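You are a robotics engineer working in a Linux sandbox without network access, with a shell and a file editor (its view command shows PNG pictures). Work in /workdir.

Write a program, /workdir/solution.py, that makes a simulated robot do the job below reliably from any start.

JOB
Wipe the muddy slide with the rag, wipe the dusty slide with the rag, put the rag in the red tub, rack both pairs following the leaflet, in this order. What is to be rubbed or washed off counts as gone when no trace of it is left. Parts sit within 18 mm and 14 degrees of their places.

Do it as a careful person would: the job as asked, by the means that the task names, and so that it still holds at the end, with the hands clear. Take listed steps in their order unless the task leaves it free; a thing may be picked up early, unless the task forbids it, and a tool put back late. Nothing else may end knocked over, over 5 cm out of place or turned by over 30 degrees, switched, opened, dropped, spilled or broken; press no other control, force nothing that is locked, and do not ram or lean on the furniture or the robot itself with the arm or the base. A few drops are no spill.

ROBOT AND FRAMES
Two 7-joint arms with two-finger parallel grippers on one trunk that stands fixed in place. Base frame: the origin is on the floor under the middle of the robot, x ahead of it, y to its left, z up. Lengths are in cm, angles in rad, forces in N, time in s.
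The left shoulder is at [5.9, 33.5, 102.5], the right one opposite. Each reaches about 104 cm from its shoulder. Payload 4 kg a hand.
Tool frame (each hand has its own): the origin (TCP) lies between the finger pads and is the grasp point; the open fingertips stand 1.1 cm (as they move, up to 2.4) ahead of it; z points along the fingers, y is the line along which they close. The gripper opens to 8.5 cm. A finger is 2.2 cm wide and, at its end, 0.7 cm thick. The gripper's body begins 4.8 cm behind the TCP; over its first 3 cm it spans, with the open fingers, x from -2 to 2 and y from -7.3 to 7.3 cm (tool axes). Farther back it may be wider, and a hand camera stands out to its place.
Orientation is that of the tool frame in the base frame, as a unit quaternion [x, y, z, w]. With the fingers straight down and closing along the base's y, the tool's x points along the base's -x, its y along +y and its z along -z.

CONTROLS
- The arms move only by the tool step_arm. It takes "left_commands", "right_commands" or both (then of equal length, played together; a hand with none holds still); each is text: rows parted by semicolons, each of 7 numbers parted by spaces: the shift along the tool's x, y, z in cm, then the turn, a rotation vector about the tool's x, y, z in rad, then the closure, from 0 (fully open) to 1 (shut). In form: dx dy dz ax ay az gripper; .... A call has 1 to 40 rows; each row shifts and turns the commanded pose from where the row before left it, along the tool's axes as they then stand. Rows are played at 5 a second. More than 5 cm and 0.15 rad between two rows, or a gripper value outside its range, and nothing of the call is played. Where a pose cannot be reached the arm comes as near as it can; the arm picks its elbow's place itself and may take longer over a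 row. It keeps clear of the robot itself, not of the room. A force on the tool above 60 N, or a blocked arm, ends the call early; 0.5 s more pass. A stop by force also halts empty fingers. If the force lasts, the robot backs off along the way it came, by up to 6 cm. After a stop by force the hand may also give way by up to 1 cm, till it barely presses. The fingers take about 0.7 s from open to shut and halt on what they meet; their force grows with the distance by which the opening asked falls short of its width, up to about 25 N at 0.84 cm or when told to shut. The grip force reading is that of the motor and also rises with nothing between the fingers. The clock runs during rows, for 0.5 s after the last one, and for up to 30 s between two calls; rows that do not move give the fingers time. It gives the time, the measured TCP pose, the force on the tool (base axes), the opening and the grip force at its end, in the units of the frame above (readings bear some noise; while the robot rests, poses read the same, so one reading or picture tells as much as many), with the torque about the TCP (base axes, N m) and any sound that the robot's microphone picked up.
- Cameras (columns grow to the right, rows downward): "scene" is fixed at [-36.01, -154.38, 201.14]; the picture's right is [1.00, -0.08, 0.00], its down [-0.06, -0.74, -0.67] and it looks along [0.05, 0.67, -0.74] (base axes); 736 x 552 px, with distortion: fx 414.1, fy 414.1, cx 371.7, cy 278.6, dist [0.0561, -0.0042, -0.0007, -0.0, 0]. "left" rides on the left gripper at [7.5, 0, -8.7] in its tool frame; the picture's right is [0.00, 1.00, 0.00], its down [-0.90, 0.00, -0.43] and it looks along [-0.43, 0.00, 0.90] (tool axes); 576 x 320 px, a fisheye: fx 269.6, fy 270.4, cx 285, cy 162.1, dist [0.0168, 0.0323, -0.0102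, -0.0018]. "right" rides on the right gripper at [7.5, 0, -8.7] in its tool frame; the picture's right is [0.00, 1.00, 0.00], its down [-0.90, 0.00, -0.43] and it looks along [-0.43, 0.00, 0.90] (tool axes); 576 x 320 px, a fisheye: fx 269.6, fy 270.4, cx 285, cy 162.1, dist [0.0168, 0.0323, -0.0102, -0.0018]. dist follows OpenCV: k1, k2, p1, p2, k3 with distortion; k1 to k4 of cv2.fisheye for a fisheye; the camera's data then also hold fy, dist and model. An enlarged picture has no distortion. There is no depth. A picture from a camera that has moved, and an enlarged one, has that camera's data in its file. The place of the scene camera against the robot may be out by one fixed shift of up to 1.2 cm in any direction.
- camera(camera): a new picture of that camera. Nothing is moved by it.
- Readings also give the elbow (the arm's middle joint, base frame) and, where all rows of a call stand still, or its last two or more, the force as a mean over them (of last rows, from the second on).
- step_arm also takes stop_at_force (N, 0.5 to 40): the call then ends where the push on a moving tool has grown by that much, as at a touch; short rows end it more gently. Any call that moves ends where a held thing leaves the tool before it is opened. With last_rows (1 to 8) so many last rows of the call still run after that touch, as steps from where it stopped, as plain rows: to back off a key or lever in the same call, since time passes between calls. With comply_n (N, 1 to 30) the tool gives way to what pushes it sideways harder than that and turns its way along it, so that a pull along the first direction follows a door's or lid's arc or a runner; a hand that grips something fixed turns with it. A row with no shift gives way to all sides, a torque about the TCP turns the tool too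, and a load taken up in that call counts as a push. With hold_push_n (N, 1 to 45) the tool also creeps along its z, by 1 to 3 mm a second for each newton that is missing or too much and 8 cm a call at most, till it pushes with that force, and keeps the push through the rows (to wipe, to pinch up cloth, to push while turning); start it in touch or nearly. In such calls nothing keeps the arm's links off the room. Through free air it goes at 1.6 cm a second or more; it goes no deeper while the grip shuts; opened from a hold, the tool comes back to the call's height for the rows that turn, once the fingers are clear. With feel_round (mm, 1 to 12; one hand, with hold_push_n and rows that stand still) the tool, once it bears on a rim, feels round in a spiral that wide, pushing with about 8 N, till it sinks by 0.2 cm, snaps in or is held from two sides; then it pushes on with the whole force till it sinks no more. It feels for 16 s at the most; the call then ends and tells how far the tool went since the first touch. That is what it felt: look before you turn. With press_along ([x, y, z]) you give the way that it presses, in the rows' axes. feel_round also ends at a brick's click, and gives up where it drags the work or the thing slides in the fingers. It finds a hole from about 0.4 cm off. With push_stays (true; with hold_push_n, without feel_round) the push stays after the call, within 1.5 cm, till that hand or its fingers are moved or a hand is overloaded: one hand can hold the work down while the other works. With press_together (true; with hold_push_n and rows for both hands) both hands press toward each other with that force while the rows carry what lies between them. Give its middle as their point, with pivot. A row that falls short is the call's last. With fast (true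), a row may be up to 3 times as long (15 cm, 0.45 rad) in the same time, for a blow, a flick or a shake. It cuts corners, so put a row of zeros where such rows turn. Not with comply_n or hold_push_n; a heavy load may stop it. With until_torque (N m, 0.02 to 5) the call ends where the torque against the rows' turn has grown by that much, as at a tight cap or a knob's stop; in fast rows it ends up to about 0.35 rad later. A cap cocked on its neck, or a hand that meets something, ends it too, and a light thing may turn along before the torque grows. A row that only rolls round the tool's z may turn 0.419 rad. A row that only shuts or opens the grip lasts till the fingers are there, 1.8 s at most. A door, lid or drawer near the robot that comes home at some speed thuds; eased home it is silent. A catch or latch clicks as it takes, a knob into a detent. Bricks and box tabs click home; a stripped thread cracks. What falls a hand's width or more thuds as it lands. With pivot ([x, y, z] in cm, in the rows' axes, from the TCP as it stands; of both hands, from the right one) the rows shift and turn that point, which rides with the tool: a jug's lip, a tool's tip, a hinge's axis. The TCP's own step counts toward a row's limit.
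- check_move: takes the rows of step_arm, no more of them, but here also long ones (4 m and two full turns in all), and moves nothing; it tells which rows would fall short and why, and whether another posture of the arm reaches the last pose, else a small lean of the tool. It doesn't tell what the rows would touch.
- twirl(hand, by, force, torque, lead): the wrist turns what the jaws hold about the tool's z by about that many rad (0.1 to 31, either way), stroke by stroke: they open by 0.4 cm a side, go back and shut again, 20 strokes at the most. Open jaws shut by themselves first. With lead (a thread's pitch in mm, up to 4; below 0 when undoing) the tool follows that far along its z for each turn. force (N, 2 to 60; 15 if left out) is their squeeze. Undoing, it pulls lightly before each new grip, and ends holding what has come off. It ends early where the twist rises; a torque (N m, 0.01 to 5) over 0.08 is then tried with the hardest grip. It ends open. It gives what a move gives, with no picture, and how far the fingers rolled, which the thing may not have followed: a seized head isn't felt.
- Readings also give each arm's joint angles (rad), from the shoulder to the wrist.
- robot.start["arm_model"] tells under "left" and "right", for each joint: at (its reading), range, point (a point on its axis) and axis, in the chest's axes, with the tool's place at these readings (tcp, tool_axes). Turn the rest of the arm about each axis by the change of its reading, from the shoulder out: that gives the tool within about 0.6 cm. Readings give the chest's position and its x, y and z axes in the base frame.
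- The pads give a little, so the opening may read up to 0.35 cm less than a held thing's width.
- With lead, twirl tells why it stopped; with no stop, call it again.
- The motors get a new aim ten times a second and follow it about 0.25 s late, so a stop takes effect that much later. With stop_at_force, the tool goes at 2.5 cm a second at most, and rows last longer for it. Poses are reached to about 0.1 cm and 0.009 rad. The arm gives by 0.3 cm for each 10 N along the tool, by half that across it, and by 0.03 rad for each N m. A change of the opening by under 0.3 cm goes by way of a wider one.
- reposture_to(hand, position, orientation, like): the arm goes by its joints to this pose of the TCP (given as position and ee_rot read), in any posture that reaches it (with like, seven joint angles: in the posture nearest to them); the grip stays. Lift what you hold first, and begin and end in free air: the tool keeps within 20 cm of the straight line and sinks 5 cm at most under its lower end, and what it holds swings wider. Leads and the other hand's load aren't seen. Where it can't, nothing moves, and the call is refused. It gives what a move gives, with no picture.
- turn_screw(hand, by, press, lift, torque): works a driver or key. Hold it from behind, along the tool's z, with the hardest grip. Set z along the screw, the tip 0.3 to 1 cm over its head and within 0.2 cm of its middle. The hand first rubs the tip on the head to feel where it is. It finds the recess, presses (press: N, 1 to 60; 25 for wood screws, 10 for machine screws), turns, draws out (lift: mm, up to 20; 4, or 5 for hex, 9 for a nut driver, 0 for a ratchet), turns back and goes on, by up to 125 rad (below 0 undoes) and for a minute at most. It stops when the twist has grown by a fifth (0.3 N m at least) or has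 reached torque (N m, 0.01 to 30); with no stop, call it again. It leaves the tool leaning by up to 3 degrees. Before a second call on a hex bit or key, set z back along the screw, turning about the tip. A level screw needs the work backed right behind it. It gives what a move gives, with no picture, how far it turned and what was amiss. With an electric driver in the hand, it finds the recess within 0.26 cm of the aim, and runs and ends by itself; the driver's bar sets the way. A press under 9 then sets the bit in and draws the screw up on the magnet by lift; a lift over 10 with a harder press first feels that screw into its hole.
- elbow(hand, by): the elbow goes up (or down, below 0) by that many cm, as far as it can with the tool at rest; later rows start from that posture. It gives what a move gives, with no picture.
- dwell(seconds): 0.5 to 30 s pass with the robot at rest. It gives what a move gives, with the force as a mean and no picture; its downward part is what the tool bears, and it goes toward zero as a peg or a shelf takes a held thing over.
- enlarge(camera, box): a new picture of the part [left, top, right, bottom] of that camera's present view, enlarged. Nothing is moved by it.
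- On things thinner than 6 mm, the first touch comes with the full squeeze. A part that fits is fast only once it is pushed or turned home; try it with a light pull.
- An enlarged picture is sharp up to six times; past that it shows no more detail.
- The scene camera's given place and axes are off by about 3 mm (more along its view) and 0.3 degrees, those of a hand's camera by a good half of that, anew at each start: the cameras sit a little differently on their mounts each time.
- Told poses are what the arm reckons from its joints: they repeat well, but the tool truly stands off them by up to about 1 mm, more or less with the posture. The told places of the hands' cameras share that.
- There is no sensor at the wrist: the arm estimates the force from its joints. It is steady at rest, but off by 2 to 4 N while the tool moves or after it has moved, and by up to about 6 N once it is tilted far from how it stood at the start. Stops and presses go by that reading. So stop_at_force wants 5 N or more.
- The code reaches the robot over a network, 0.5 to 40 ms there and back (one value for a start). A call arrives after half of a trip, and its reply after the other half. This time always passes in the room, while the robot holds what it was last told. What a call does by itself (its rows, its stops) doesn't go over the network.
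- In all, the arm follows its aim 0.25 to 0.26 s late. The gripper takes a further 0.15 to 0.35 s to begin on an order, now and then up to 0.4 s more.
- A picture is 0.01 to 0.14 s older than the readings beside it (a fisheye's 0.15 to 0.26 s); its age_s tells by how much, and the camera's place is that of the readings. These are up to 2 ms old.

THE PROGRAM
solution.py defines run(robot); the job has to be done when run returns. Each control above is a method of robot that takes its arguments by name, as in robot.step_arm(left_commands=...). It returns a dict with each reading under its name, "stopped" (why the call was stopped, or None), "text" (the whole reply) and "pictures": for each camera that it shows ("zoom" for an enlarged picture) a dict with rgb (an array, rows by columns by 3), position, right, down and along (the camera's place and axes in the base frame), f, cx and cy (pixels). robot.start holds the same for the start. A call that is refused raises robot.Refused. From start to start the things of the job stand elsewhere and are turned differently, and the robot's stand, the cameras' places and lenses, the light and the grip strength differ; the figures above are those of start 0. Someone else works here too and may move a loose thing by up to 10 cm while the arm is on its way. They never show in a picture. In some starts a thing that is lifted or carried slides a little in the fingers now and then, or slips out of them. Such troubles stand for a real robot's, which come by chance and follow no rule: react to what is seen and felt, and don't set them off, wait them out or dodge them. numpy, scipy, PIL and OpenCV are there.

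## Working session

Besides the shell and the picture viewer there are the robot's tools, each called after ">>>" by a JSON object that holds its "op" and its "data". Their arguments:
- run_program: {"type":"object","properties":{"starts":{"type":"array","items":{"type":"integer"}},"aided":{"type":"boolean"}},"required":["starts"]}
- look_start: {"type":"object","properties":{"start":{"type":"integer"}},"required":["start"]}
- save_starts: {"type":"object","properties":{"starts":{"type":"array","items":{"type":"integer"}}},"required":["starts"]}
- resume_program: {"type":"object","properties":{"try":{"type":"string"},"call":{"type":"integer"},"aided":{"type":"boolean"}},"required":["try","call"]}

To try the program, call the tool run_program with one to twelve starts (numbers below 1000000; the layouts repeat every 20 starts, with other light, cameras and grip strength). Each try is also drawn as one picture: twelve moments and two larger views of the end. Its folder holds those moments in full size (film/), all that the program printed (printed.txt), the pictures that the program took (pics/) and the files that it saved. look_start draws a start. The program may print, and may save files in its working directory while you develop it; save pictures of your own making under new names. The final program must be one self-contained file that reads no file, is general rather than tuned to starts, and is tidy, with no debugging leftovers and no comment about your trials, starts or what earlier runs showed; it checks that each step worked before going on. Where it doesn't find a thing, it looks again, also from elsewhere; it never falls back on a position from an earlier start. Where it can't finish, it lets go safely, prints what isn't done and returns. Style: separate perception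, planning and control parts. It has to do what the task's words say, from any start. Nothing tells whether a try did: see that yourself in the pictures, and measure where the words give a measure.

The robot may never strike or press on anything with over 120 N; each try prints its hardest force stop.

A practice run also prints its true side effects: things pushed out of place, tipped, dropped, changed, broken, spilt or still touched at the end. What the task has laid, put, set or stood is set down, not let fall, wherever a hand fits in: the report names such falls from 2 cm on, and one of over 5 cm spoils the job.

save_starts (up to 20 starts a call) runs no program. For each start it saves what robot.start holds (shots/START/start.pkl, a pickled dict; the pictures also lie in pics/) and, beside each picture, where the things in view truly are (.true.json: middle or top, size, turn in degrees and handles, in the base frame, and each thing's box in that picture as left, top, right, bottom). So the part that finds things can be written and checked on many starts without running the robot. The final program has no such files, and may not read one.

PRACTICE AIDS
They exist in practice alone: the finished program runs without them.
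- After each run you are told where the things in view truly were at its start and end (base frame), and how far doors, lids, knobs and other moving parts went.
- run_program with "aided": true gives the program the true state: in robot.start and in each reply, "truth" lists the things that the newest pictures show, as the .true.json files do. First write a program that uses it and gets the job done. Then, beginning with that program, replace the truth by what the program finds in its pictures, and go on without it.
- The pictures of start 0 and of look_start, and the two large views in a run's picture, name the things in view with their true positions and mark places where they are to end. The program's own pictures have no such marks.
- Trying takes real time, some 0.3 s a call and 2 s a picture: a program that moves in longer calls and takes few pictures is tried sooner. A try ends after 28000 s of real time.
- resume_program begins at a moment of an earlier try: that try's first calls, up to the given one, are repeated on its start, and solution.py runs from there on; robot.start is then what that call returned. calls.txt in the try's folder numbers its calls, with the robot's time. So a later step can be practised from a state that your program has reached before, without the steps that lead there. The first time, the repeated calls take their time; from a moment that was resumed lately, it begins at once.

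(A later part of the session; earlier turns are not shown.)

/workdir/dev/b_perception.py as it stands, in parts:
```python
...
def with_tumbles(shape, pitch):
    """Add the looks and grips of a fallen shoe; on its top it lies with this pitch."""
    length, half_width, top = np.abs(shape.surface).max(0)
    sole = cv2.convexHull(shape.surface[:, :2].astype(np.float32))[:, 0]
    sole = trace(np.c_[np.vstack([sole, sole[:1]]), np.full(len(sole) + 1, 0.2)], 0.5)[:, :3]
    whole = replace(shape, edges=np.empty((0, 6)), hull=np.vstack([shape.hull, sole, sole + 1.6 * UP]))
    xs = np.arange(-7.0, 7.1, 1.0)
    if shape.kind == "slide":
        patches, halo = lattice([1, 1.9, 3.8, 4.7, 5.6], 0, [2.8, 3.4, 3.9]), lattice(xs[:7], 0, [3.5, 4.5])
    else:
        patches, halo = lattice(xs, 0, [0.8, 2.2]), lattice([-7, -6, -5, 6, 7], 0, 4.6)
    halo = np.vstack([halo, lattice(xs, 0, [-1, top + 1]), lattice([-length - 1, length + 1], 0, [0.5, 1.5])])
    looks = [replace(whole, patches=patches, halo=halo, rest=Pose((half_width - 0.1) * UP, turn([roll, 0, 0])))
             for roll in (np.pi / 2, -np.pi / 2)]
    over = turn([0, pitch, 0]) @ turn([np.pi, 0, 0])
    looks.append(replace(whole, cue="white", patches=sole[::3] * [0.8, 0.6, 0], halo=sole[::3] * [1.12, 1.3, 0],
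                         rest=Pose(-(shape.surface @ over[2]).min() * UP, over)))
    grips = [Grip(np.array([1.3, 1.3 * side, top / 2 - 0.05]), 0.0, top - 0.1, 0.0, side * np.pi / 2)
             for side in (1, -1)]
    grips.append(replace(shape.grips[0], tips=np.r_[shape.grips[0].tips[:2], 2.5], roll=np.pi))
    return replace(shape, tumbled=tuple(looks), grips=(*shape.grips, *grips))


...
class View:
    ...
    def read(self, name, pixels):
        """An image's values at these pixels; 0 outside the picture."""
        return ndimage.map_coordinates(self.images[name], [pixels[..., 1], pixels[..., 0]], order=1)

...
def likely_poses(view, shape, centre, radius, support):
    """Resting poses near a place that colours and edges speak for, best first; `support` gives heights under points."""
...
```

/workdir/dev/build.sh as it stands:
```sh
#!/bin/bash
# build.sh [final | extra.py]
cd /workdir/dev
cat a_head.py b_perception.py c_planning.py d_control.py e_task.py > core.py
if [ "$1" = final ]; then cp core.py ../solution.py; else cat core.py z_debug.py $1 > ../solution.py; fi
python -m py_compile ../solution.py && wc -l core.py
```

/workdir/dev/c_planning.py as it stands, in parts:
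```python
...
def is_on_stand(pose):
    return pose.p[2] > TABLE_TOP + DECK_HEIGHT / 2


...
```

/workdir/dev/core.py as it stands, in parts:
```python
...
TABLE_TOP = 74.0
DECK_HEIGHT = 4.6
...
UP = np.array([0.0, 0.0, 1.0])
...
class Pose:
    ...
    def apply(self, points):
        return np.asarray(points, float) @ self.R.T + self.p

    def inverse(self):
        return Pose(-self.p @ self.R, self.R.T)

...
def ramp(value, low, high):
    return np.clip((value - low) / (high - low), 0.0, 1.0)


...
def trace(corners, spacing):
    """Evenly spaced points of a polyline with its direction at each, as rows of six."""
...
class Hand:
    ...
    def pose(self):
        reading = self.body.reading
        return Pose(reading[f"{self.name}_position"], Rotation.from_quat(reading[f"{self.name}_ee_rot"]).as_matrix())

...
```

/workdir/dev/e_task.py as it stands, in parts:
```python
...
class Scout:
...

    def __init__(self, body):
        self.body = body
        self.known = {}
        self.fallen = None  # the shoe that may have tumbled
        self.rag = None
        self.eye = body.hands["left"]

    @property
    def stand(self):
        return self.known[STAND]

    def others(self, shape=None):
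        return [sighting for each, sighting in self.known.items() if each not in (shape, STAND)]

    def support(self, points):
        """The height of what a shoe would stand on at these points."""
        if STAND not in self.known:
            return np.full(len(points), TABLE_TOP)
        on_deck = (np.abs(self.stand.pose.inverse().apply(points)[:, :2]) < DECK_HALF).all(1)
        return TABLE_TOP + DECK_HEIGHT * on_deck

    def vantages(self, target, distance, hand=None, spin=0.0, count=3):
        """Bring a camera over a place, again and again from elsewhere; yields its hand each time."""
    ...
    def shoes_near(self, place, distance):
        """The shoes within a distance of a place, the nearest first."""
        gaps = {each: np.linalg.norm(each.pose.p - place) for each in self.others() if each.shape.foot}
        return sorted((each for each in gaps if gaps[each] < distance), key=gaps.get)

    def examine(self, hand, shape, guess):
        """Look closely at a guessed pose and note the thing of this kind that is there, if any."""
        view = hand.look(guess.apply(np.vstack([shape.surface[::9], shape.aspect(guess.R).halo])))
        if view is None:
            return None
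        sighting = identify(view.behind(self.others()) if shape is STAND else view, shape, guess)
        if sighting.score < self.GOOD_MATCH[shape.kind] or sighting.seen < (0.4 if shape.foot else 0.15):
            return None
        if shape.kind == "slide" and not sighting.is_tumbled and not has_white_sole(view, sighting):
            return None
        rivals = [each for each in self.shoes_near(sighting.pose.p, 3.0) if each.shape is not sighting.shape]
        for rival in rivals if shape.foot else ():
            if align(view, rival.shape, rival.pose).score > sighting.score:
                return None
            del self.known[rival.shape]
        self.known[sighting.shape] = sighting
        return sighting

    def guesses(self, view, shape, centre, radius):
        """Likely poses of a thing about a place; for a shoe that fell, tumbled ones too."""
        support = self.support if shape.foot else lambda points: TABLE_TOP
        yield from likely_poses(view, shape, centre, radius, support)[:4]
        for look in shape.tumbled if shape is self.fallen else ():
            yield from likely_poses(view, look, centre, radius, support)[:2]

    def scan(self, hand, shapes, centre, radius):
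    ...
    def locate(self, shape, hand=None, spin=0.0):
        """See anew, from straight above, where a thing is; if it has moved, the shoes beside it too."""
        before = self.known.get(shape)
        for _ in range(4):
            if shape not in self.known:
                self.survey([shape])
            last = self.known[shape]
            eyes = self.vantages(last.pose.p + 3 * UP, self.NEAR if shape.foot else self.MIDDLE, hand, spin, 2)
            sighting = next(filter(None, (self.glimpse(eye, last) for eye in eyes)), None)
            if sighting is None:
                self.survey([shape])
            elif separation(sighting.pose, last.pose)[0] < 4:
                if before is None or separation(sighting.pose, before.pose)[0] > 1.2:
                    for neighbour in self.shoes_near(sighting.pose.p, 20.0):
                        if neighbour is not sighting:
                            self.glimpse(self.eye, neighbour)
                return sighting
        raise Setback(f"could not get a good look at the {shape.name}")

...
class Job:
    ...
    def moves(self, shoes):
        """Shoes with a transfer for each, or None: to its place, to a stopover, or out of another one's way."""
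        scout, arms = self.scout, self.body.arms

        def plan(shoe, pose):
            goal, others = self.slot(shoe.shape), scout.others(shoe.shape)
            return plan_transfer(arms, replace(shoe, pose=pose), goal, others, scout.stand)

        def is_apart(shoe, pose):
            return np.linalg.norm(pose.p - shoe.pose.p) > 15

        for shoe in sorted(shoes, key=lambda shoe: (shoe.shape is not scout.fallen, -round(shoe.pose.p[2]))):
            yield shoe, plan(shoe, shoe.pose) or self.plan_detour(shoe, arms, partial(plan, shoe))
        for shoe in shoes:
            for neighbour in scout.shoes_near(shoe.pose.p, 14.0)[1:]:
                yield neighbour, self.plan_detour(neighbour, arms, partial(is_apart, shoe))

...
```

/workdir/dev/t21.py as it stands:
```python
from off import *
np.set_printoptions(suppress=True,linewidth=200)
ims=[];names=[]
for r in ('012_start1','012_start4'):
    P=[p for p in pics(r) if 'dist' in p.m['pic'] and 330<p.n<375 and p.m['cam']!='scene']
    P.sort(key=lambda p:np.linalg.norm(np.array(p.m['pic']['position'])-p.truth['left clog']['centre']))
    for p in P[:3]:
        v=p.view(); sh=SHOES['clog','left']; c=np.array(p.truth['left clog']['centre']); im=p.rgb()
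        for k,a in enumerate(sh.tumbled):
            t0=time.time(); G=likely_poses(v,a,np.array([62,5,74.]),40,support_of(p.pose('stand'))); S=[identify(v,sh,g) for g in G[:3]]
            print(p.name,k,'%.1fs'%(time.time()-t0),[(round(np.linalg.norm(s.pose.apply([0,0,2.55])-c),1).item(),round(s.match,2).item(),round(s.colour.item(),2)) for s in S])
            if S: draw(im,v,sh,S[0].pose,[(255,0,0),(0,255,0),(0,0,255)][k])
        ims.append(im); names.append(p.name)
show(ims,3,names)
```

```bash
cd /workdir/dev; python - <<'E'
import re
def sub(f,a,b):
    s=open(f).read(); assert s.count(a)==1,(f,a,s.count(a)); open(f,'w').write(s.replace(a,b))
sub('b_perception.py','''    sole = trace(np.c_[np.vstack([sole, sole[:1]]), np.full(len(sole) + 1, 0.2)], 0.5)[:, :3]
    whole = replace(shape, edges=np.empty((0, 6)), hull=np.vstack([shape.hull, sole, sole + 1.6 * UP]))
''','''    sole = trace(np.c_[np.vstack([sole, sole[:1]]), np.zeros(len(sole) + 1)], 0.5)[:, :3]
    tread = sole + (0.05 + 0.5 * ramp(sole[:, :1], length - 3.0, length) ** 2) * UP
    whole = replace(shape, edges=np.empty((0, 6)), hull=np.vstack([shape.hull, tread, sole + 1.9 * UP]))
''')
sub('b_perception.py','''    @property
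    def is_tumbled(self):''','''    @property
    def middle(self):
        return self.pose.apply(2.5 * UP)

    @property
    def is_tumbled(self):''')
sub('e_task.py','np.linalg.norm(each.pose.p - place) for','np.linalg.norm(each.middle - place) for')
sub('e_task.py','self.shoes_near(sighting.pose.p, 3.0)','self.shoes_near(sighting.middle, 3.0)')
sub('e_task.py','self.shoes_near(sighting.pose.p, 20.0)','self.shoes_near(sighting.middle, 20.0)')
sub('e_task.py','scout.shoes_near(shoe.pose.p, 14.0)','scout.shoes_near(shoe.middle, 14.0)')
sub('e_task.py','self.vantages(last.pose.p + 3 * UP,','self.vantages(last.middle,')
sub('e_task.py','''            yield from likely_poses(view, look, centre, radius, support)[:2]
''','''            poses = likely_poses(view, look, centre, radius, support)
            yield from [pose for pose in poses if -35 < self.stand.pose.inverse().apply(pose.p)[0] < 9][:2]
''')
sub('e_task.py','for a shoe that fell, tumbled ones too."""','for a shoe that fell, tumbled ones on and before the stand too."""')
sub('c_planning.py','return pose.p[2] > TABLE_TOP + DECK_HEIGHT / 2','return pose.p[2] > TABLE_TOP + DECK_HEIGHT / 2 and pose.slope < 0.6')
E
./build.sh; python t21.py; ls ../runs | tail -30
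```

```text
1642 core.py
012_start1:352 0 2.7s [(0.4, 0.81, 0.99), (18.7, 0.39, 0.65), (31.6, 0.51, 0.48)]
012_start1:352 1 2.7s [(0.4, 0.8, 0.99), (32.1, 0.55, 0.51), (31.7, 0.49, 0.49)]
012_start1:352 2 2.9s [(31.7, 0.52, 0.5), (32.8, 0.55, 0.49), (0.4, 0.8, 1.0)]
012_start1:372 0 2.2s [(18.5, 0.53, 0.5), (13.7, 0.51, 0.48), (0.6, 0.99, 0.3)]
012_start1:372 1 2.1s [(18.0, 0.61, 0.56), (0.6, 0.99, 0.3), (18.1, 0.44, 0.45)]
012_start1:372 2 2.0s [(0.5, 0.98, 0.29), (13.1, 0.49, 0.56), (16.9, 0.43, 0.56)]
012_start1:366 0 2.4s [(2.6, 0.41, 0.6), (14.8, 0.51, 0.69), (22.9, 0.34, 0.52)]
012_start1:366 1 2.4s [(0.5, 0.89, 0.55), (14.8, 0.5, 0.69), (5.8, 0.43, 0.35)]
012_start1:366 2 2.7s [(15.3, 0.53, 0.77), (0.5, 0.89, 0.56), (15.3, 0.49, 0.76)]
012_start4:339 0 2.3s [(0.5, 0.87, 0.85), (27.7, 0.49, 0.55), (19.8, 0.45, 0.67)]
012_start4:339 1 2.5s [(27.7, 0.48, 0.55), (0.5, 0.87, 0.85), (19.8, 0.46, 0.66)]
012_start4:339 2 2.6s [(0.5, 0.88, 0.85), (27.7, 0.49, 0.55), (19.8, 0.46, 0.66)]
012_start4:346 0 2.6s [(0.3, 0.9, 0.9), (3.4, 0.43, 0.63), (18.7, 0.49, 0.41)]
012_start4:346 1 2.6s [(0.3, 0.9, 0.9), (3.4, 0.44, 0.58), (1.6, 0.42, 0.59)]
012_start4:346 2 2.8s [(0.3, 0.91, 0.9), (0.3, 0.91, 0.9), (18.6, 0.49, 0.4)]
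012_start4:359 0 2.4s [(37.9, 0.51, 0.74), (40.3, 0.48, 0.56), (0.3, 0.81, 0.95)]
012_start4:359 1 3.1s [(0.3, 0.82, 0.95), (1.5, 0.47, 0.83), (40.3, 0.49, 0.56)]
012_start4:359 2 4.1s [(0.3, 0.82, 0.95), (1.5, 0.46, 0.83), (42.4, 0.5, 0.43)]
009_start8
009_start9
010_start1
010_start10
010_start12
010_start17
010_start2
010_start4
010_start7
010_start9
011_start13
011_start5
011_start6
011_start8
012_start0
012_start1
012_start12
012_start14
012_start16
012_start17
012_start2
012_start4
012_start7
012_start9
013_start2
013_start3
013_start7
013_start9
014_start1
015_start4
```

>>> {"op": "run_program", "data": {"starts": [20,21,22,23,24,25,26,27,28,29,30,31], "aided": true}}

```text
start 20: the program ran to its end; ended at 327 s after 181 calls; force stops 0; side effects: none; picture: runs/016_start20/film.png
truly, at the start (base frame, cm): rag middle [60.2, -28.6, 74.6], its own corners [[49.7, -19.5, 74.1], [50.0, -37.3, 74.1], [70.9, -33.2, 74.1], [70.1, -23.1, 74.1]], 74% lying open; muddy slide middle [59.0, -3.9, 76.8], turned -6.0 degrees; dusty slide middle [59.2, 19.9, 76.8], turned -86.0 degrees; tub top [81.5, -32.0, 74.4], turned -90.0 degrees; left small clog middle [59.9, 5.9, 76.6], turned 177.0 degrees; right small clog middle [60.5, -15.4, 76.6], turned -174.0 degrees; bamboo slat middle [60.6, -44.9, 74.4], turned -90.0 degrees; heel cushion middle [72.0, 31.3, 74.4], turned 90.0 degrees; bamboo slat middle [60.7, -50.2, 74.4], turned -90.0 degrees; bamboo post middle [77.0, -47.6, 82.9], turned -90.0 degrees; red tub middle [81.5, -32.0, 76.0], turned -90.0 degrees; ball cushion middle [79.5, 31.3, 74.4], turned 90.0 degrees; right footbed middle [77.6, 38.8, 74.4], turned 0.0 degrees; bamboo slat middle [60.8, -55.5, 74.4], turned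 -90.0 degrees
truly, at the end (base frame, cm): rag middle [81.9, -32.3, 76.4], its own corners [[74.9, -29.6, 74.5], [77.4, -35.6, 74.7], [80.0, -37.6, 74.5], [86.4, -29.5, 74.7]], 31% lying open; muddy slide middle [79.9, 11.2, 81.4], turned 0.0 degrees; dusty slide middle [79.8, 2.6, 81.4], turned 0.0 degrees; tub top [81.5, -32.0, 74.4], turned -90.0 degrees; left small clog middle [79.8, -5.7, 81.2], turned 0.0 degrees; right small clog middle [79.9, -13.6, 81.2], turned 0.0 degrees; bamboo slat middle [60.6, -44.9, 74.4], turned -90.0 degrees; bamboo slat middle [60.7, -50.2, 74.4], turned -90.0 degrees; bamboo slat middle [60.8, -55.5, 74.4], turned -90.0 degrees; bamboo slat middle [60.9, -60.8, 74.4], turned -90.0 degrees; bamboo post middle [77.0, -47.6, 82.9], turned -90.0 degrees; bamboo post middle [77.0, -53.2, 82.9], turned -90.0 degrees; bamboo slat middle [61.0, -66.1, 74.4], turned -90.0 degrees; bamboo post middle [77.0, -58.8, 82.9], turned -90.0 degrees; heel cushion middle [72.0, 31.3, 74.4], turned 90.0 degrees; bamboo post middle [77.0, -64.4, 82.9], turned -90.0 degrees
The job is done.
t 326.8 calls 181

start 21: the program ran to its end; ended at 297 s after 163 calls; force stops 0; side effects: none; picture: runs/016_start21/film.png
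truly, at the start (base frame, cm): rag middle [55.2, -28.6, 74.6], its own corners [[44.7, -19.5, 74.1], [45.0, -37.3, 74.1], [65.9, -33.2, 74.1], [65.1, -23.1, 74.1]], 74% lying open; muddy slide middle [52.0, -3.3, 76.8], turned 3.0 degrees; dusty slide middle [54.8, 16.8, 76.8], turned -1.0 degrees; tub top [76.5, -32.0, 74.4], turned -90.0 degrees; left small clog middle [55.8, 7.1, 76.6], turned 177.0 degrees; right small clog middle [55.5, -14.4, 76.6], turned 180.0 degrees; heel cushion middle [67.0, 31.3, 74.4], turned 90.0 degrees
truly, at the end (base frame, cm): rag middle [77.2, -32.6, 76.3], its own corners [[71.7, -31.9, 74.5], [72.7, -35.9, 74.5], [78.0, -39.4, 74.5], [82.6, -28.7, 75.3]], 29% lying open; muddy slide middle [74.7, 11.1, 81.4], turned 0.0 degrees; dusty slide middle [74.8, 2.8, 81.4], turned 1.0 degrees; tub top [76.5, -32.0, 74.4], turned -90.0 degrees; left small clog middle [74.8, -5.5, 81.2], turned -1.0 degrees; right small clog middle [74.8, -13.6, 81.2], turned 0.0 degrees; bamboo slat middle [55.7, -44.9, 74.4], turned -90.0 degrees; bamboo slat middle [55.7, -50.2, 74.4], turned -90.0 degrees; bamboo post middle [72.0, -47.6, 82.9], turned -90.0 degrees; bamboo slat middle [55.8, -55.5, 74.4], turned -90.0 degrees; bamboo post middle [72.0, -53.2, 82.9], turned -90.0 degrees; bamboo slat middle [55.9, -60.8, 74.4], turned -90.0 degrees; bamboo post middle [72.0, -58.8, 82.9], turned -90.0 degrees; bamboo slat middle [56.0, -66.1, 74.4], turned -90.0 degrees; heel cushion middle [67.0, 31.3, 74.4], turned 90.0 degrees; bamboo post middle [72.0, -64.4, 82.9], turned -90.0 degrees
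The job is done.
t 296.6 calls 163

start 22: the program ran to its end; ended at 308 s after 173 calls; force stops 0; side effects: none; picture: runs/016_start22/film.png
truly, at the start (base frame, cm): rag middle [50.2, -18.6, 74.6], its own corners [[39.7, -9.5, 74.1], [40.0, -27.3, 74.1], [60.9, -23.2, 74.1], [60.1, -13.1, 74.1]], 74% lying open; muddy slide middle [49.3, 6.0, 76.8], turned 3.0 degrees; dusty slide middle [47.2, 25.9, 76.8], turned -2.0 degrees; tub top [71.5, -22.0, 74.4], turned -90.0 degrees; left small clog middle [48.8, 15.9, 76.6], turned -179.0 degrees; right small clog middle [51.0, -2.7, 76.6], turned -180.0 degrees; heel cushion middle [62.0, 41.3, 74.4], turned 90.0 degrees; ball cushion middle [69.5, 41.3, 74.4], turned 90.0 degrees; right footbed middle [67.6, 48.8, 74.4], turned 0.0 degrees; right sandal sole middle [67.5, 58.2, 75.4], turned 0.0 degrees; bamboo slat middle [50.6, -34.9, 74.4], turned -90.0 degrees; bamboo post middle [67.0, -37.6, 82.9], turned -90.0 degrees; heel cup middle [81.3, 42.8, 76.5], turned 0.0 degrees; bamboo slat middle [50.7, -40.2, 74.4], turned -90.0 degrees; red tub middle [71.5, -22.0, 76.0], turned -90.0 degrees; toe strap middle [82.9, 52.0, 76.2], turned 0.0 degrees
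truly, at the end (base frame, cm): rag middle [72.0, -22.6, 76.3], its own corners [[65.2, -22.0, 75.0], [66.2, -24.5, 74.7], [75.5, -23.0, 74.5], [77.7, -21.5, 74.7]], 31% lying open; muddy slide middle [69.7, 21.0, 81.4], turned 0.0 degrees; dusty slide middle [69.9, 12.7, 81.4], turned 0.0 degrees; tub top [71.5, -22.0, 74.4], turned -90.0 degrees; left small clog middle [69.8, 4.2, 81.2], turned -1.0 degrees; right small clog middle [70.1, -3.7, 81.2], turned 0.0 degrees; bamboo post middle [67.0, -43.2, 82.9], turned -90.0 degrees; bamboo post middle [67.0, -48.8, 82.9], turned -90.0 degrees; bamboo post middle [67.0, -37.6, 82.9], turned -90.0 degrees; bamboo slat middle [50.8, -45.5, 74.4], turned -90.0 degrees; bamboo slat middle [50.7, -40.2, 74.4], turned -90.0 degrees; bamboo post middle [67.0, -54.4, 82.9], turned -90.0 degrees; bamboo slat middle [50.9, -50.8, 74.4], turned -90.0 degrees; bamboo slat middle [50.6, -34.9, 74.4], turned -90.0 degrees; bamboo slat middle [51.0, -56.1, 74.4], turned -90.0 degrees; heel cushion middle [62.0, 41.3, 74.4], turned 90.0 degrees
The job is done.
t 308.4 calls 173

start 23: the program ran to its end; ended at 323 s after 181 calls; force stops 0; side effects: none; picture: runs/016_start23/film.png
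truly, at the start (base frame, cm): rag middle [55.2, -23.6, 74.6], its own corners [[44.7, -14.5, 74.1], [45.0, -32.3, 74.1], [65.9, -28.2, 74.1], [65.1, -18.1, 74.1]], 74% lying open; muddy slide middle [55.7, 1.9, 76.8], turned -1.0 degrees; dusty slide middle [55.1, 21.9, 76.8], turned 0.0 degrees; tub top [76.5, -27.0, 74.4], turned -90.0 degrees; left small clog middle [52.1, 11.8, 76.6], turned -173.0 degrees; right small clog middle [52.6, -8.9, 76.6], turned -171.0 degrees; bamboo slat middle [55.7, -39.9, 74.4], turned -90.0 degrees
truly, at the end (base frame, cm): rag middle [76.6, -27.8, 76.3], its own corners [[70.2, -24.9, 74.5], [70.9, -27.2, 74.5], [79.2, -31.7, 74.5], [79.5, -25.5, 74.7]], 29% lying open; muddy slide middle [74.9, 16.1, 81.4], turned -1.0 degrees; dusty slide middle [74.7, 8.0, 81.4], turned 1.0 degrees; tub top [76.5, -27.0, 74.4], turned -90.0 degrees; left small clog middle [74.7, -1.3, 81.2], turned 0.0 degrees; right small clog middle [74.8, -8.6, 81.2], turned 0.0 degrees; bamboo slat middle [55.7, -45.2, 74.4], turned -90.0 degrees; bamboo slat middle [55.7, -39.9, 74.4], turned -90.0 degrees; bamboo slat middle [55.8, -50.5, 74.4], turned -90.0 degrees; bamboo post middle [72.0, -42.6, 82.9], turned -90.0 degrees; bamboo post middle [72.0, -48.2, 82.9], turned -90.0 degrees; bamboo slat middle [55.9, -55.8, 74.4], turned -90.0 degrees; bamboo post middle [72.0, -53.8, 82.9], turned -90.0 degrees; bamboo slat middle [56.0, -61.1, 74.4], turned -90.0 degrees; bamboo post middle [72.0, -59.4, 82.9], turned -90.0 degrees; heel cushion middle [67.0, 36.3, 74.4], turned 90.0 degrees
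While trying to rack the left clog: the left clog has moved
While trying to rack the left clog: the left clog has moved
The job is done.
t 322.6 calls 181

start 24: the program ran to its end; ended at 399 s after 225 calls; force stops 0; side effects: none; picture: runs/016_start24/film.png
truly, at the start (base frame, cm): rag middle [45.2, -23.6, 74.6], its own corners [[34.7, -14.5, 74.1], [35.0, -32.3, 74.1], [55.9, -28.2, 74.1], [55.1, -18.1, 74.1]], 74% lying open; muddy slide middle [42.7, 1.6, 76.8], turned 2.0 degrees; dusty slide middle [42.0, 21.6, 76.8], turned -1.0 degrees; tub top [66.5, -27.0, 74.4], turned -90.0 degrees; left small clog middle [42.7, 12.3, 76.6], turned 178.0 degrees; right small clog middle [44.1, -8.6, 76.6], turned -175.0 degrees; heel cushion middle [57.0, 36.3, 74.4], turned 90.0 degrees; ball cushion middle [64.5, 36.3, 74.4], turned 90.0 degrees; right footbed middle [62.5, 43.8, 74.4], turned 0.0 degrees; heel cup middle [76.3, 37.8, 76.5], turned 0.0 degrees; right sandal sole middle [62.5, 53.2, 75.4], turned 0.0 degrees; toe strap middle [77.9, 47.0, 76.2], turned 0.0 degrees; bamboo sandal stand middle [66.0, 3.5, 79.0], turned -90.0 degrees
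truly, at the end (base frame, cm): rag middle [66.6, -25.6, 76.1], its own corners [[63.6, -22.4, 75.3], [58.9, -30.8, 75.0], [70.0, -25.5, 74.5], [69.4, -23.7, 74.6]], 33% lying open; muddy slide middle [64.6, 16.1, 81.4], turned -1.0 degrees; dusty slide middle [65.1, 7.5, 81.4], turned 1.0 degrees; tub top [66.5, -27.0, 74.4], turned -90.0 degrees; left small clog middle [65.0, -0.9, 81.2], turned -3.0 degrees; right small clog middle [64.7, -8.7, 81.2], turned 2.0 degrees; bamboo post middle [62.0, -42.6, 82.9], turned -90.0 degrees; bamboo post middle [62.0, -48.2, 82.9], turned -90.0 degrees; bamboo post middle [62.0, -53.8, 82.9], turned -90.0 degrees; bamboo post middle [62.0, -59.4, 82.9], turned -90.0 degrees; bamboo slat middle [45.7, -45.2, 74.4], turned -90.0 degrees; bamboo slat middle [45.7, -39.9, 74.4], turned -90.0 degrees; bamboo slat middle [45.8, -50.5, 74.4], turned -90.0 degrees; heel cushion middle [57.0, 36.3, 74.4], turned 90.0 degrees; bamboo slat middle [45.9, -55.8, 74.4], turned -90.0 degrees; post holder middle [62.0, -51.0, 75.2], turned -90.0 degrees
While trying to rack the left clog: the left clog has moved
While trying to rack the left clog: the left clog has moved
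While trying to rack the right clog: the shoe slipped out of the left hand
While trying to rack the right clog: the right clog has moved
The job is done.
t 398.7 calls 225

start 25: the program ran to its end; ended at 302 s after 165 calls; force stops 0; side effects: none; picture: runs/016_start25/film.png
truly, at the start (base frame, cm): rag middle [45.2, -23.6, 74.6], its own corners [[34.7, -14.5, 74.1], [35.0, -32.3, 74.1], [55.9, -28.2, 74.1], [55.1, -18.1, 74.1]], 74% lying open; muddy slide middle [45.4, 0.1, 76.8], turned -2.0 degrees; dusty slide middle [43.2, 20.9, 76.8], turned 7.0 degrees; tub top [66.5, -27.0, 74.4], turned -90.0 degrees; left small clog middle [43.7, 9.9, 76.6], turned -178.0 degrees; right small clog middle [41.6, -9.2, 76.6], turned -178.0 degrees; bamboo slat middle [45.6, -39.9, 74.4], turned -90.0 degrees; bamboo post middle [62.0, -42.6, 82.9], turned -90.0 degrees; heel cushion middle [57.0, 36.3, 74.4], turned 90.0 degrees; red tub middle [66.5, -27.0, 76.0], turned -90.0 degrees; bamboo sandal stand middle [66.0, 3.5, 79.0], turned -90.0 degrees; bamboo slat middle [45.7, -45.2, 74.4], turned -90.0 degrees
truly, at the end (base frame, cm): rag middle [66.7, -27.1, 76.1], its own corners [[61.6, -27.0, 74.5], [61.4, -33.4, 75.0], [70.5, -34.0, 74.5], [71.3, -24.9, 74.7]], 32% lying open; muddy slide middle [64.7, 16.2, 81.4], turned 0.0 degrees; dusty slide middle [64.8, 8.0, 81.4], turned 0.0 degrees; tub top [66.5, -27.0, 74.4], turned -90.0 degrees; left small clog middle [65.7, -0.8, 81.2], turned -3.0 degrees; right small clog middle [65.1, -8.9, 81.2], turned 0.0 degrees; bamboo post middle [62.0, -42.6, 82.9], turned -90.0 degrees; bamboo post middle [62.0, -48.2, 82.9], turned -90.0 degrees; bamboo post middle [62.0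, -53.8, 82.9], turned -90.0 degrees; bamboo post middle [62.0, -59.4, 82.9], turned -90.0 degrees; bamboo slat middle [45.7, -45.2, 74.4], turned -90.0 degrees; bamboo slat middle [45.6, -39.9, 74.4], turned -90.0 degrees; bamboo slat middle [45.8, -50.5, 74.4], turned -90.0 degrees; bamboo slat middle [45.9, -55.8, 74.4], turned -90.0 degrees; post holder middle [62.0, -51.0, 75.2], turned -90.0 degrees; heel cushion middle [57.0, 36.3, 74.4], turned 90.0 degrees
The job is done.
t 301.7 calls 165

start 26: the program ran to its end; ended at 309 s after 168 calls; force stops 0; side effects: none; picture: runs/016_start26/film.png
truly, at the start (base frame, cm): rag middle [45.2, -13.6, 74.6], its own corners [[34.7, -4.5, 74.1], [35.0, -22.3, 74.1], [55.9, -18.2, 74.1], [55.1, -8.1, 74.1]], 74% lying open; muddy slide middle [44.6, 11.7, 76.8], turned -3.0 degrees; dusty slide middle [44.2, 31.3, 76.8], turned -3.0 degrees; tub top [66.5, -17.0, 74.4], turned -90.0 degrees; left small clog middle [44.0, 21.5, 76.6], turned 179.0 degrees; right small clog middle [43.2, 1.9, 76.6], turned -174.0 degrees; heel cushion middle [57.0, 46.3, 74.4], turned 90.0 degrees; ball cushion middle [64.5, 46.3, 74.4], turned 90.0 degrees; right footbed middle [62.6, 53.8, 74.4], turned 0.0 degrees; right sandal sole middle [62.5, 63.2, 75.4], turned 0.0 degrees; heel cup middle [76.3, 47.8, 76.5], turned 0.0 degrees
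truly, at the end (base frame, cm): rag middle [66.6, -16.7, 76.0], its own corners [[60.8, -10.7, 75.3], [60.9, -20.5, 74.7], [68.8, -17.5, 74.5], [72.7, -14.9, 74.6]], 34% lying open; muddy slide middle [64.9, 26.3, 81.4], turned -1.0 degrees; dusty slide middle [64.8, 17.9, 81.4], turned 0.0 degrees; tub top [66.5, -17.0, 74.4], turned -90.0 degrees; left small clog middle [64.6, 9.5, 81.2], turned 0.0 degrees; right small clog middle [64.9, 1.6, 81.2], turned -1.0 degrees; bamboo post middle [62.0, -43.8, 82.9], turned -90.0 degrees; bamboo post middle [62.0, -49.4, 82.9], turned -90.0 degrees; bamboo post middle [62.0, -38.2, 82.9], turned -90.0 degrees; bamboo post middle [62.0, -32.6, 82.9], turned -90.0 degrees; bamboo slat middle [45.9, -45.8, 74.4], turned -90.0 degrees; bamboo slat middle [45.8, -40.5, 74.4], turned -90.0 degrees; heel cushion middle [57.0, 46.3, 74.4], turned 90.0 degrees; bamboo slat middle [46.0, -51.1, 74.4], turned -90.0 degrees; bamboo slat middle [45.7, -35.2, 74.4], turned -90.0 degrees; post holder middle [62.0, -41.0, 75.2], turned -90.0 degrees
The job is done.
t 308.9 calls 168

start 27: the program ran to its end; ended at 311 s after 175 calls; force stops 0; side effects: none; picture: runs/016_start27/film.png
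truly, at the start (base frame, cm): rag middle [55.2, -18.6, 74.6], its own corners [[44.7, -9.5, 74.1], [45.0, -27.3, 74.1], [65.9, -23.2, 74.1], [65.1, -13.1, 74.1]], 74% lying open; muddy slide middle [55.0, 5.7, 76.8], turned 4.0 degrees; dusty slide middle [55.9, 26.5, 76.8], turned -2.0 degrees; tub top [76.5, -22.0, 74.4], turned -90.0 degrees; left small clog middle [53.9, 14.9, 76.6], turned -178.0 degrees; right small clog middle [53.5, -5.3, 76.6], turned -180.0 degrees; bamboo slat middle [55.7, -34.9, 74.4], turned -90.0 degrees; bamboo slat middle [55.7, -40.2, 74.4], turned -90.0 degrees; heel cushion middle [67.0, 41.3, 74.4], turned 90.0 degrees; bamboo post middle [72.0, -37.6, 82.9], turned -90.0 degrees
truly, at the end (base frame, cm): rag middle [77.7, -21.3, 76.4], its own corners [[74.6, -16.8, 75.2], [72.5, -23.5, 74.5], [81.8, -21.7, 74.6], [80.2, -20.1, 74.8]], 30% lying open; muddy slide middle [74.7, 21.1, 81.4], turned 0.0 degrees; dusty slide middle [74.8, 13.0, 81.4], turned 0.0 degrees; tub top [76.5, -22.0, 74.4], turned -90.0 degrees; left small clog middle [75.2, 4.3, 81.2], turned 0.0 degrees; right small clog middle [74.9, -3.6, 81.2], turned 2.0 degrees; bamboo slat middle [55.8, -45.5, 74.4], turned -90.0 degrees; bamboo slat middle [55.7, -40.2, 74.4], turned -90.0 degrees; bamboo slat middle [55.9, -50.8, 74.4], turned -90.0 degrees; bamboo slat middle [55.7, -34.9, 74.4], turned -90.0 degrees; bamboo post middle [72.0, -43.2, 82.9], turned -90.0 degrees; bamboo post middle [72.0, -48.8, 82.9], turned -90.0 degrees; bamboo slat middle [56.0, -56.1, 74.4], turned -90.0 degrees; bamboo post middle [72.0, -37.6, 82.9], turned -90.0 degrees; bamboo post middle [72.0, -54.4, 82.9], turned -90.0 degrees; heel cushion middle [67.0,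 41.3, 74.4], turned 90.0 degrees
While trying to rack the left slide: the left slide has moved
While trying to rack the left slide: the left slide has moved
The job is done.
t 311.1 calls 175

start 28: the program ran to its end; ended at 314 s after 175 calls; force stops 0; side effects: none; picture: runs/016_start28/film.png
truly, at the start (base frame, cm): rag middle [50.2, -13.6, 74.6], its own corners [[39.7, -4.5, 74.1], [40.0, -22.3, 74.1], [60.9, -18.2, 74.1], [60.1, -8.1, 74.1]], 74% lying open; muddy slide middle [49.9, 10.1, 76.8], turned 0.0 degrees; dusty slide middle [42.3, 36.8, 76.8], turned -21.0 degrees; tub top [71.5, -17.0, 74.4], turned -90.0 degrees; left small clog middle [50.0, 19.9, 76.6], turned 179.0 degrees; right small clog middle [48.1, 0.5, 76.6], turned -175.0 degrees; heel cushion middle [62.0, 46.3, 74.4], turned 90.0 degrees; ball cushion middle [69.5, 46.3, 74.4], turned 90.0 degrees; right footbed middle [67.5, 53.8, 74.4], turned 0.0 degrees; right sandal sole middle [67.5, 63.2, 75.4], turned 0.0 degrees
truly, at the end (base frame, cm): rag middle [72.2, -17.7, 76.3], its own corners [[65.3, -13.9, 74.5], [66.0, -18.7, 74.8], [69.8, -24.2, 74.5], [75.5, -16.6, 74.9]], 30% lying open; muddy slide middle [69.6, 26.1, 81.4], turned 0.0 degrees; dusty slide middle [69.9, 17.7, 81.4], turned 1.0 degrees; tub top [71.5, -17.0, 74.4], turned -90.0 degrees; left small clog middle [70.1, 9.1, 81.2], turned 0.0 degrees; right small clog middle [70.0, 1.1, 81.2], turned 1.0 degrees; bamboo post middle [67.0, -43.8, 82.9], turned -90.0 degrees; bamboo post middle [67.0, -49.4, 82.9], turned -90.0 degrees; bamboo post middle [67.0, -38.2, 82.9], turned -90.0 degrees; bamboo slat middle [50.9, -45.8, 74.4], turned -90.0 degrees; bamboo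 slat middle [50.8, -40.5, 74.4], turned -90.0 degrees; bamboo slat middle [51.0, -51.1, 74.4], turned -90.0 degrees; bamboo post middle [67.0, -32.6, 82.9], turned -90.0 degrees; bamboo slat middle [50.7, -35.2, 74.4], turned -90.0 degrees; heel cushion middle [62.0, 46.3, 74.4], turned 90.0 degrees; bamboo slat middle [50.6, -29.9, 74.4], turned -90.0 degrees
While trying to rack the left slide: the left slide has moved
While trying to rack the left slide: the left slide has moved
The job is done.
t 314.1 calls 175

start 29: the program ran to its end; ended at 311 s after 172 calls; force stops 0; side effects: none; picture: runs/016_start29/film.png
truly, at the start (base frame, cm): rag middle [55.2, -8.6, 74.6], its own corners [[44.7, 0.5, 74.1], [45.0, -17.3, 74.1], [65.9, -13.2, 74.1], [65.1, -3.1, 74.1]], 74% lying open; muddy slide middle [53.6, 15.5, 76.8], turned 0.0 degrees; dusty slide middle [55.8, 36.0, 76.8], turned -5.0 degrees; tub top [76.5, -12.0, 74.4], turned -90.0 degrees; left small clog middle [51.6, 24.6, 76.6], turned -177.0 degrees; right small clog middle [54.3, 6.5, 76.6], turned 178.0 degrees; heel cushion middle [67.0, 51.3, 74.4], turned 90.0 degrees; ball cushion middle [74.5, 51.3, 74.4], turned 90.0 degrees; bamboo slat middle [55.6, -24.9, 74.4], turned -90.0 degrees; right footbed middle [72.6, 58.8, 74.4], turned 0.0 degrees; bamboo slat middle [55.7, -30.2, 74.4], turned -90.0 degrees; right sandal sole middle [72.5, 68.2, 75.4], turned 0.0 degrees
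truly, at the end (base frame, cm): rag middle [77.0, -11.4, 76.4], its own corners [[74.8, -6.6, 76.1], [72.0, -11.6, 74.5], [81.7, -14.6, 74.5], [78.6, -8.2, 74.6]], 27% lying open; muddy slide middle [74.8, 31.1, 81.4], turned -1.0 degrees; dusty slide middle [74.9, 22.9, 81.4], turned 0.0 degrees; tub top [76.5, -12.0, 74.4], turned -90.0 degrees; left small clog middle [74.7, 14.2, 81.2], turned 0.0 degrees; right small clog middle [74.6, 6.2, 81.2], turned 0.0 degrees; bamboo slat middle [56.0, -46.1, 74.4], turned -90.0 degrees; bamboo slat middle [55.9, -40.8, 74.4], turned -90.0 degrees; bamboo slat middle [55.8, -35.5, 74.4], turned -90.0 degrees; bamboo post middle [72.0, -44.4, 82.9], turned -90.0 degrees; bamboo post middle [72.0, -38.8, 82.9], turned -90.0 degrees; bamboo slat middle [55.7, -30.2, 74.4], turned -90.0 degrees; bamboo post middle [72.0, -33.2, 82.9], turned -90.0 degrees; heel cushion middle [67.0, 51.3, 74.4], turned 90.0 degrees; top rail middle [49.7, -66.5, 75.5], turned -90.0 degrees; bamboo slat middle [55.6, -24.9, 74.4], turned -90.0 degrees
While trying to rack the left clog: the left clog has moved
While trying to rack the left clog: the left clog has moved
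The job is done.
t 310.8 calls 172

start 30: the program ran to its end; ended at 310 s after 159 calls; force stops 0; side effects: none; picture: runs/016_start30/film.png
truly, at the start (base frame, cm): rag middle [50.2, -13.6, 74.6], its own corners [[39.7, -4.5, 74.1], [40.0, -22.3, 74.1], [60.9, -18.2, 74.1], [60.1, -8.1, 74.1]], 74% lying open; muddy slide middle [48.2, 11.6, 76.8], turned 1.0 degrees; dusty slide middle [48.6, 34.4, 76.8], turned 159.0 degrees; tub top [71.5, -17.0, 74.4], turned -90.0 degrees; left small clog middle [48.0, 20.9, 76.6], turned 178.0 degrees; right small clog middle [50.7, 2.3, 76.6], turned -177.0 degrees; bamboo slat middle [50.6, -29.9, 74.4], turned -90.0 degrees; bamboo post middle [67.0, -32.6, 82.9], turned -90.0 degrees; heel cushion middle [62.0, 46.3, 74.4], turned 90.0 degrees; bamboo slat middle [50.7, -35.2, 74.4], turned -90.0 degrees; red tub middle [71.5, -17.0, 76.0], turned -90.0 degrees
truly, at the end (base frame, cm): rag middle [72.6, -18.3, 76.3], its own corners [[74.4, -12.4, 74.5], [69.2, -15.5, 74.5], [71.1, -21.5, 74.5], [76.0, -18.6, 75.2]], 28% lying open; muddy slide middle [69.7, 26.1, 81.4], turned -1.0 degrees; dusty slide middle [69.3, 17.8, 81.4], turned 0.0 degrees; tub top [71.5, -17.0, 74.4], turned -90.0 degrees; left small clog middle [69.6, 9.3, 81.2], turned -1.0 degrees; right small clog middle [69.9, 1.3, 81.2], turned 0.0 degrees; bamboo post middle [67.0, -43.8, 82.9], turned -90.0 degrees; bamboo post middle [67.0, -49.4, 82.9], turned -90.0 degrees; bamboo post middle [67.0, -38.2, 82.9], turned -90.0 degrees; bamboo slat middle [50.9, -45.8, 74.4], turned -90.0 degrees; bamboo slat middle [50.8, -40.5, 74.4], turned -90.0 degrees; bamboo slat middle [51.0, -51.1, 74.4], turned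 -90.0 degrees; bamboo post middle [67.0, -32.6, 82.9], turned -90.0 degrees; bamboo slat middle [50.7, -35.2, 74.4], turned -90.0 degrees; heel cushion middle [62.0, 46.3, 74.4], turned 90.0 degrees; bamboo slat middle [50.6, -29.9, 74.4], turned -90.0 degrees
The job is done.
t 310.0 calls 159

start 31: the program ran to its end; ended at 388 s after 229 calls; force stops 0; side effects: none; picture: runs/016_start31/film.png
truly, at the start (base frame, cm): rag middle [50.2, -28.6, 74.6], its own corners [[39.7, -19.5, 74.1], [40.0, -37.3, 74.1], [60.9, -33.2, 74.1], [60.1, -23.1, 74.1]], 74% lying open; muddy slide middle [50.1, -4.0, 76.8], turned 0.0 degrees; dusty slide middle [44.3, 20.0, 76.8], turned -70.0 degrees; tub top [71.5, -32.0, 74.4], turned -90.0 degrees; left small clog middle [48.3, 4.8, 76.6], turned 176.0 degrees; right small clog middle [49.5, -14.4, 76.6], turned -178.0 degrees; heel cushion middle [62.0, 31.3, 74.4], turned 90.0 degrees; ball cushion middle [69.5, 31.3, 74.4], turned 90.0 degrees; right footbed middle [67.5, 38.8, 74.4], turned 0.0 degrees; bamboo sandal stand middle [71.0, -1.5, 79.0], turned -90.0 degrees; heel cup middle [81.3, 32.8, 76.5], turned 0.0 degrees; bamboo slat middle [50.7, -44.9, 74.4], turned -90.0 degrees; right sandal sole middle [67.5, 48.2, 75.4], turned 0.0 degrees
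truly, at the end (base frame, cm): rag middle [71.7, -32.7, 76.3], its own corners [[66.8, -30.1, 74.8], [69.7, -32.4, 74.8], [71.3, -35.2, 75.0], [75.9, -30.4, 74.8]], 30% lying open; muddy slide middle [69.8, 10.5, 81.4], turned -2.0 degrees; dusty slide middle [70.2, 2.5, 81.4], turned 3.0 degrees; tub top [71.5, -32.0, 74.4], turned -90.0 degrees; left small clog middle [69.8, -5.6, 81.2], turned -1.0 degrees; right small clog middle [69.1, -13.8, 81.2], turned 0.0 degrees; bamboo post middle [67.0, -47.6, 82.9], turned -90.0 degrees; bamboo slat middle [50.7, -44.9, 74.4], turned -90.0 degrees; bamboo post middle [67.0, -53.2, 82.9], turned -90.0 degrees; bamboo slat middle [50.7, -50.2, 74.4], turned -90.0 degrees; bamboo slat middle [50.8, -55.5, 74.4], turned -90.0 degrees; bamboo post middle [67.0, -58.8, 82.9], turned -90.0 degrees; bamboo slat middle [50.9, -60.8, 74.4], turned -90.0 degrees; right sandal sole middle [67.5, 48.2, 75.4], turned 0.0 degrees; bamboo post middle [67.0, -64.4, 82.9], turned -90.0 degrees; heel cushion middle [62.0, 31.3, 74.4], turned 90.0 degrees
While trying to rack the left clog: the shoe slipped out of the right hand
While trying to rack the left clog: the shoe slipped out of the left hand
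While trying to rack the right clog: the right clog has moved
While trying to rack the right clog: the right clog has moved
The job is done.
t 388.3 calls 229
```

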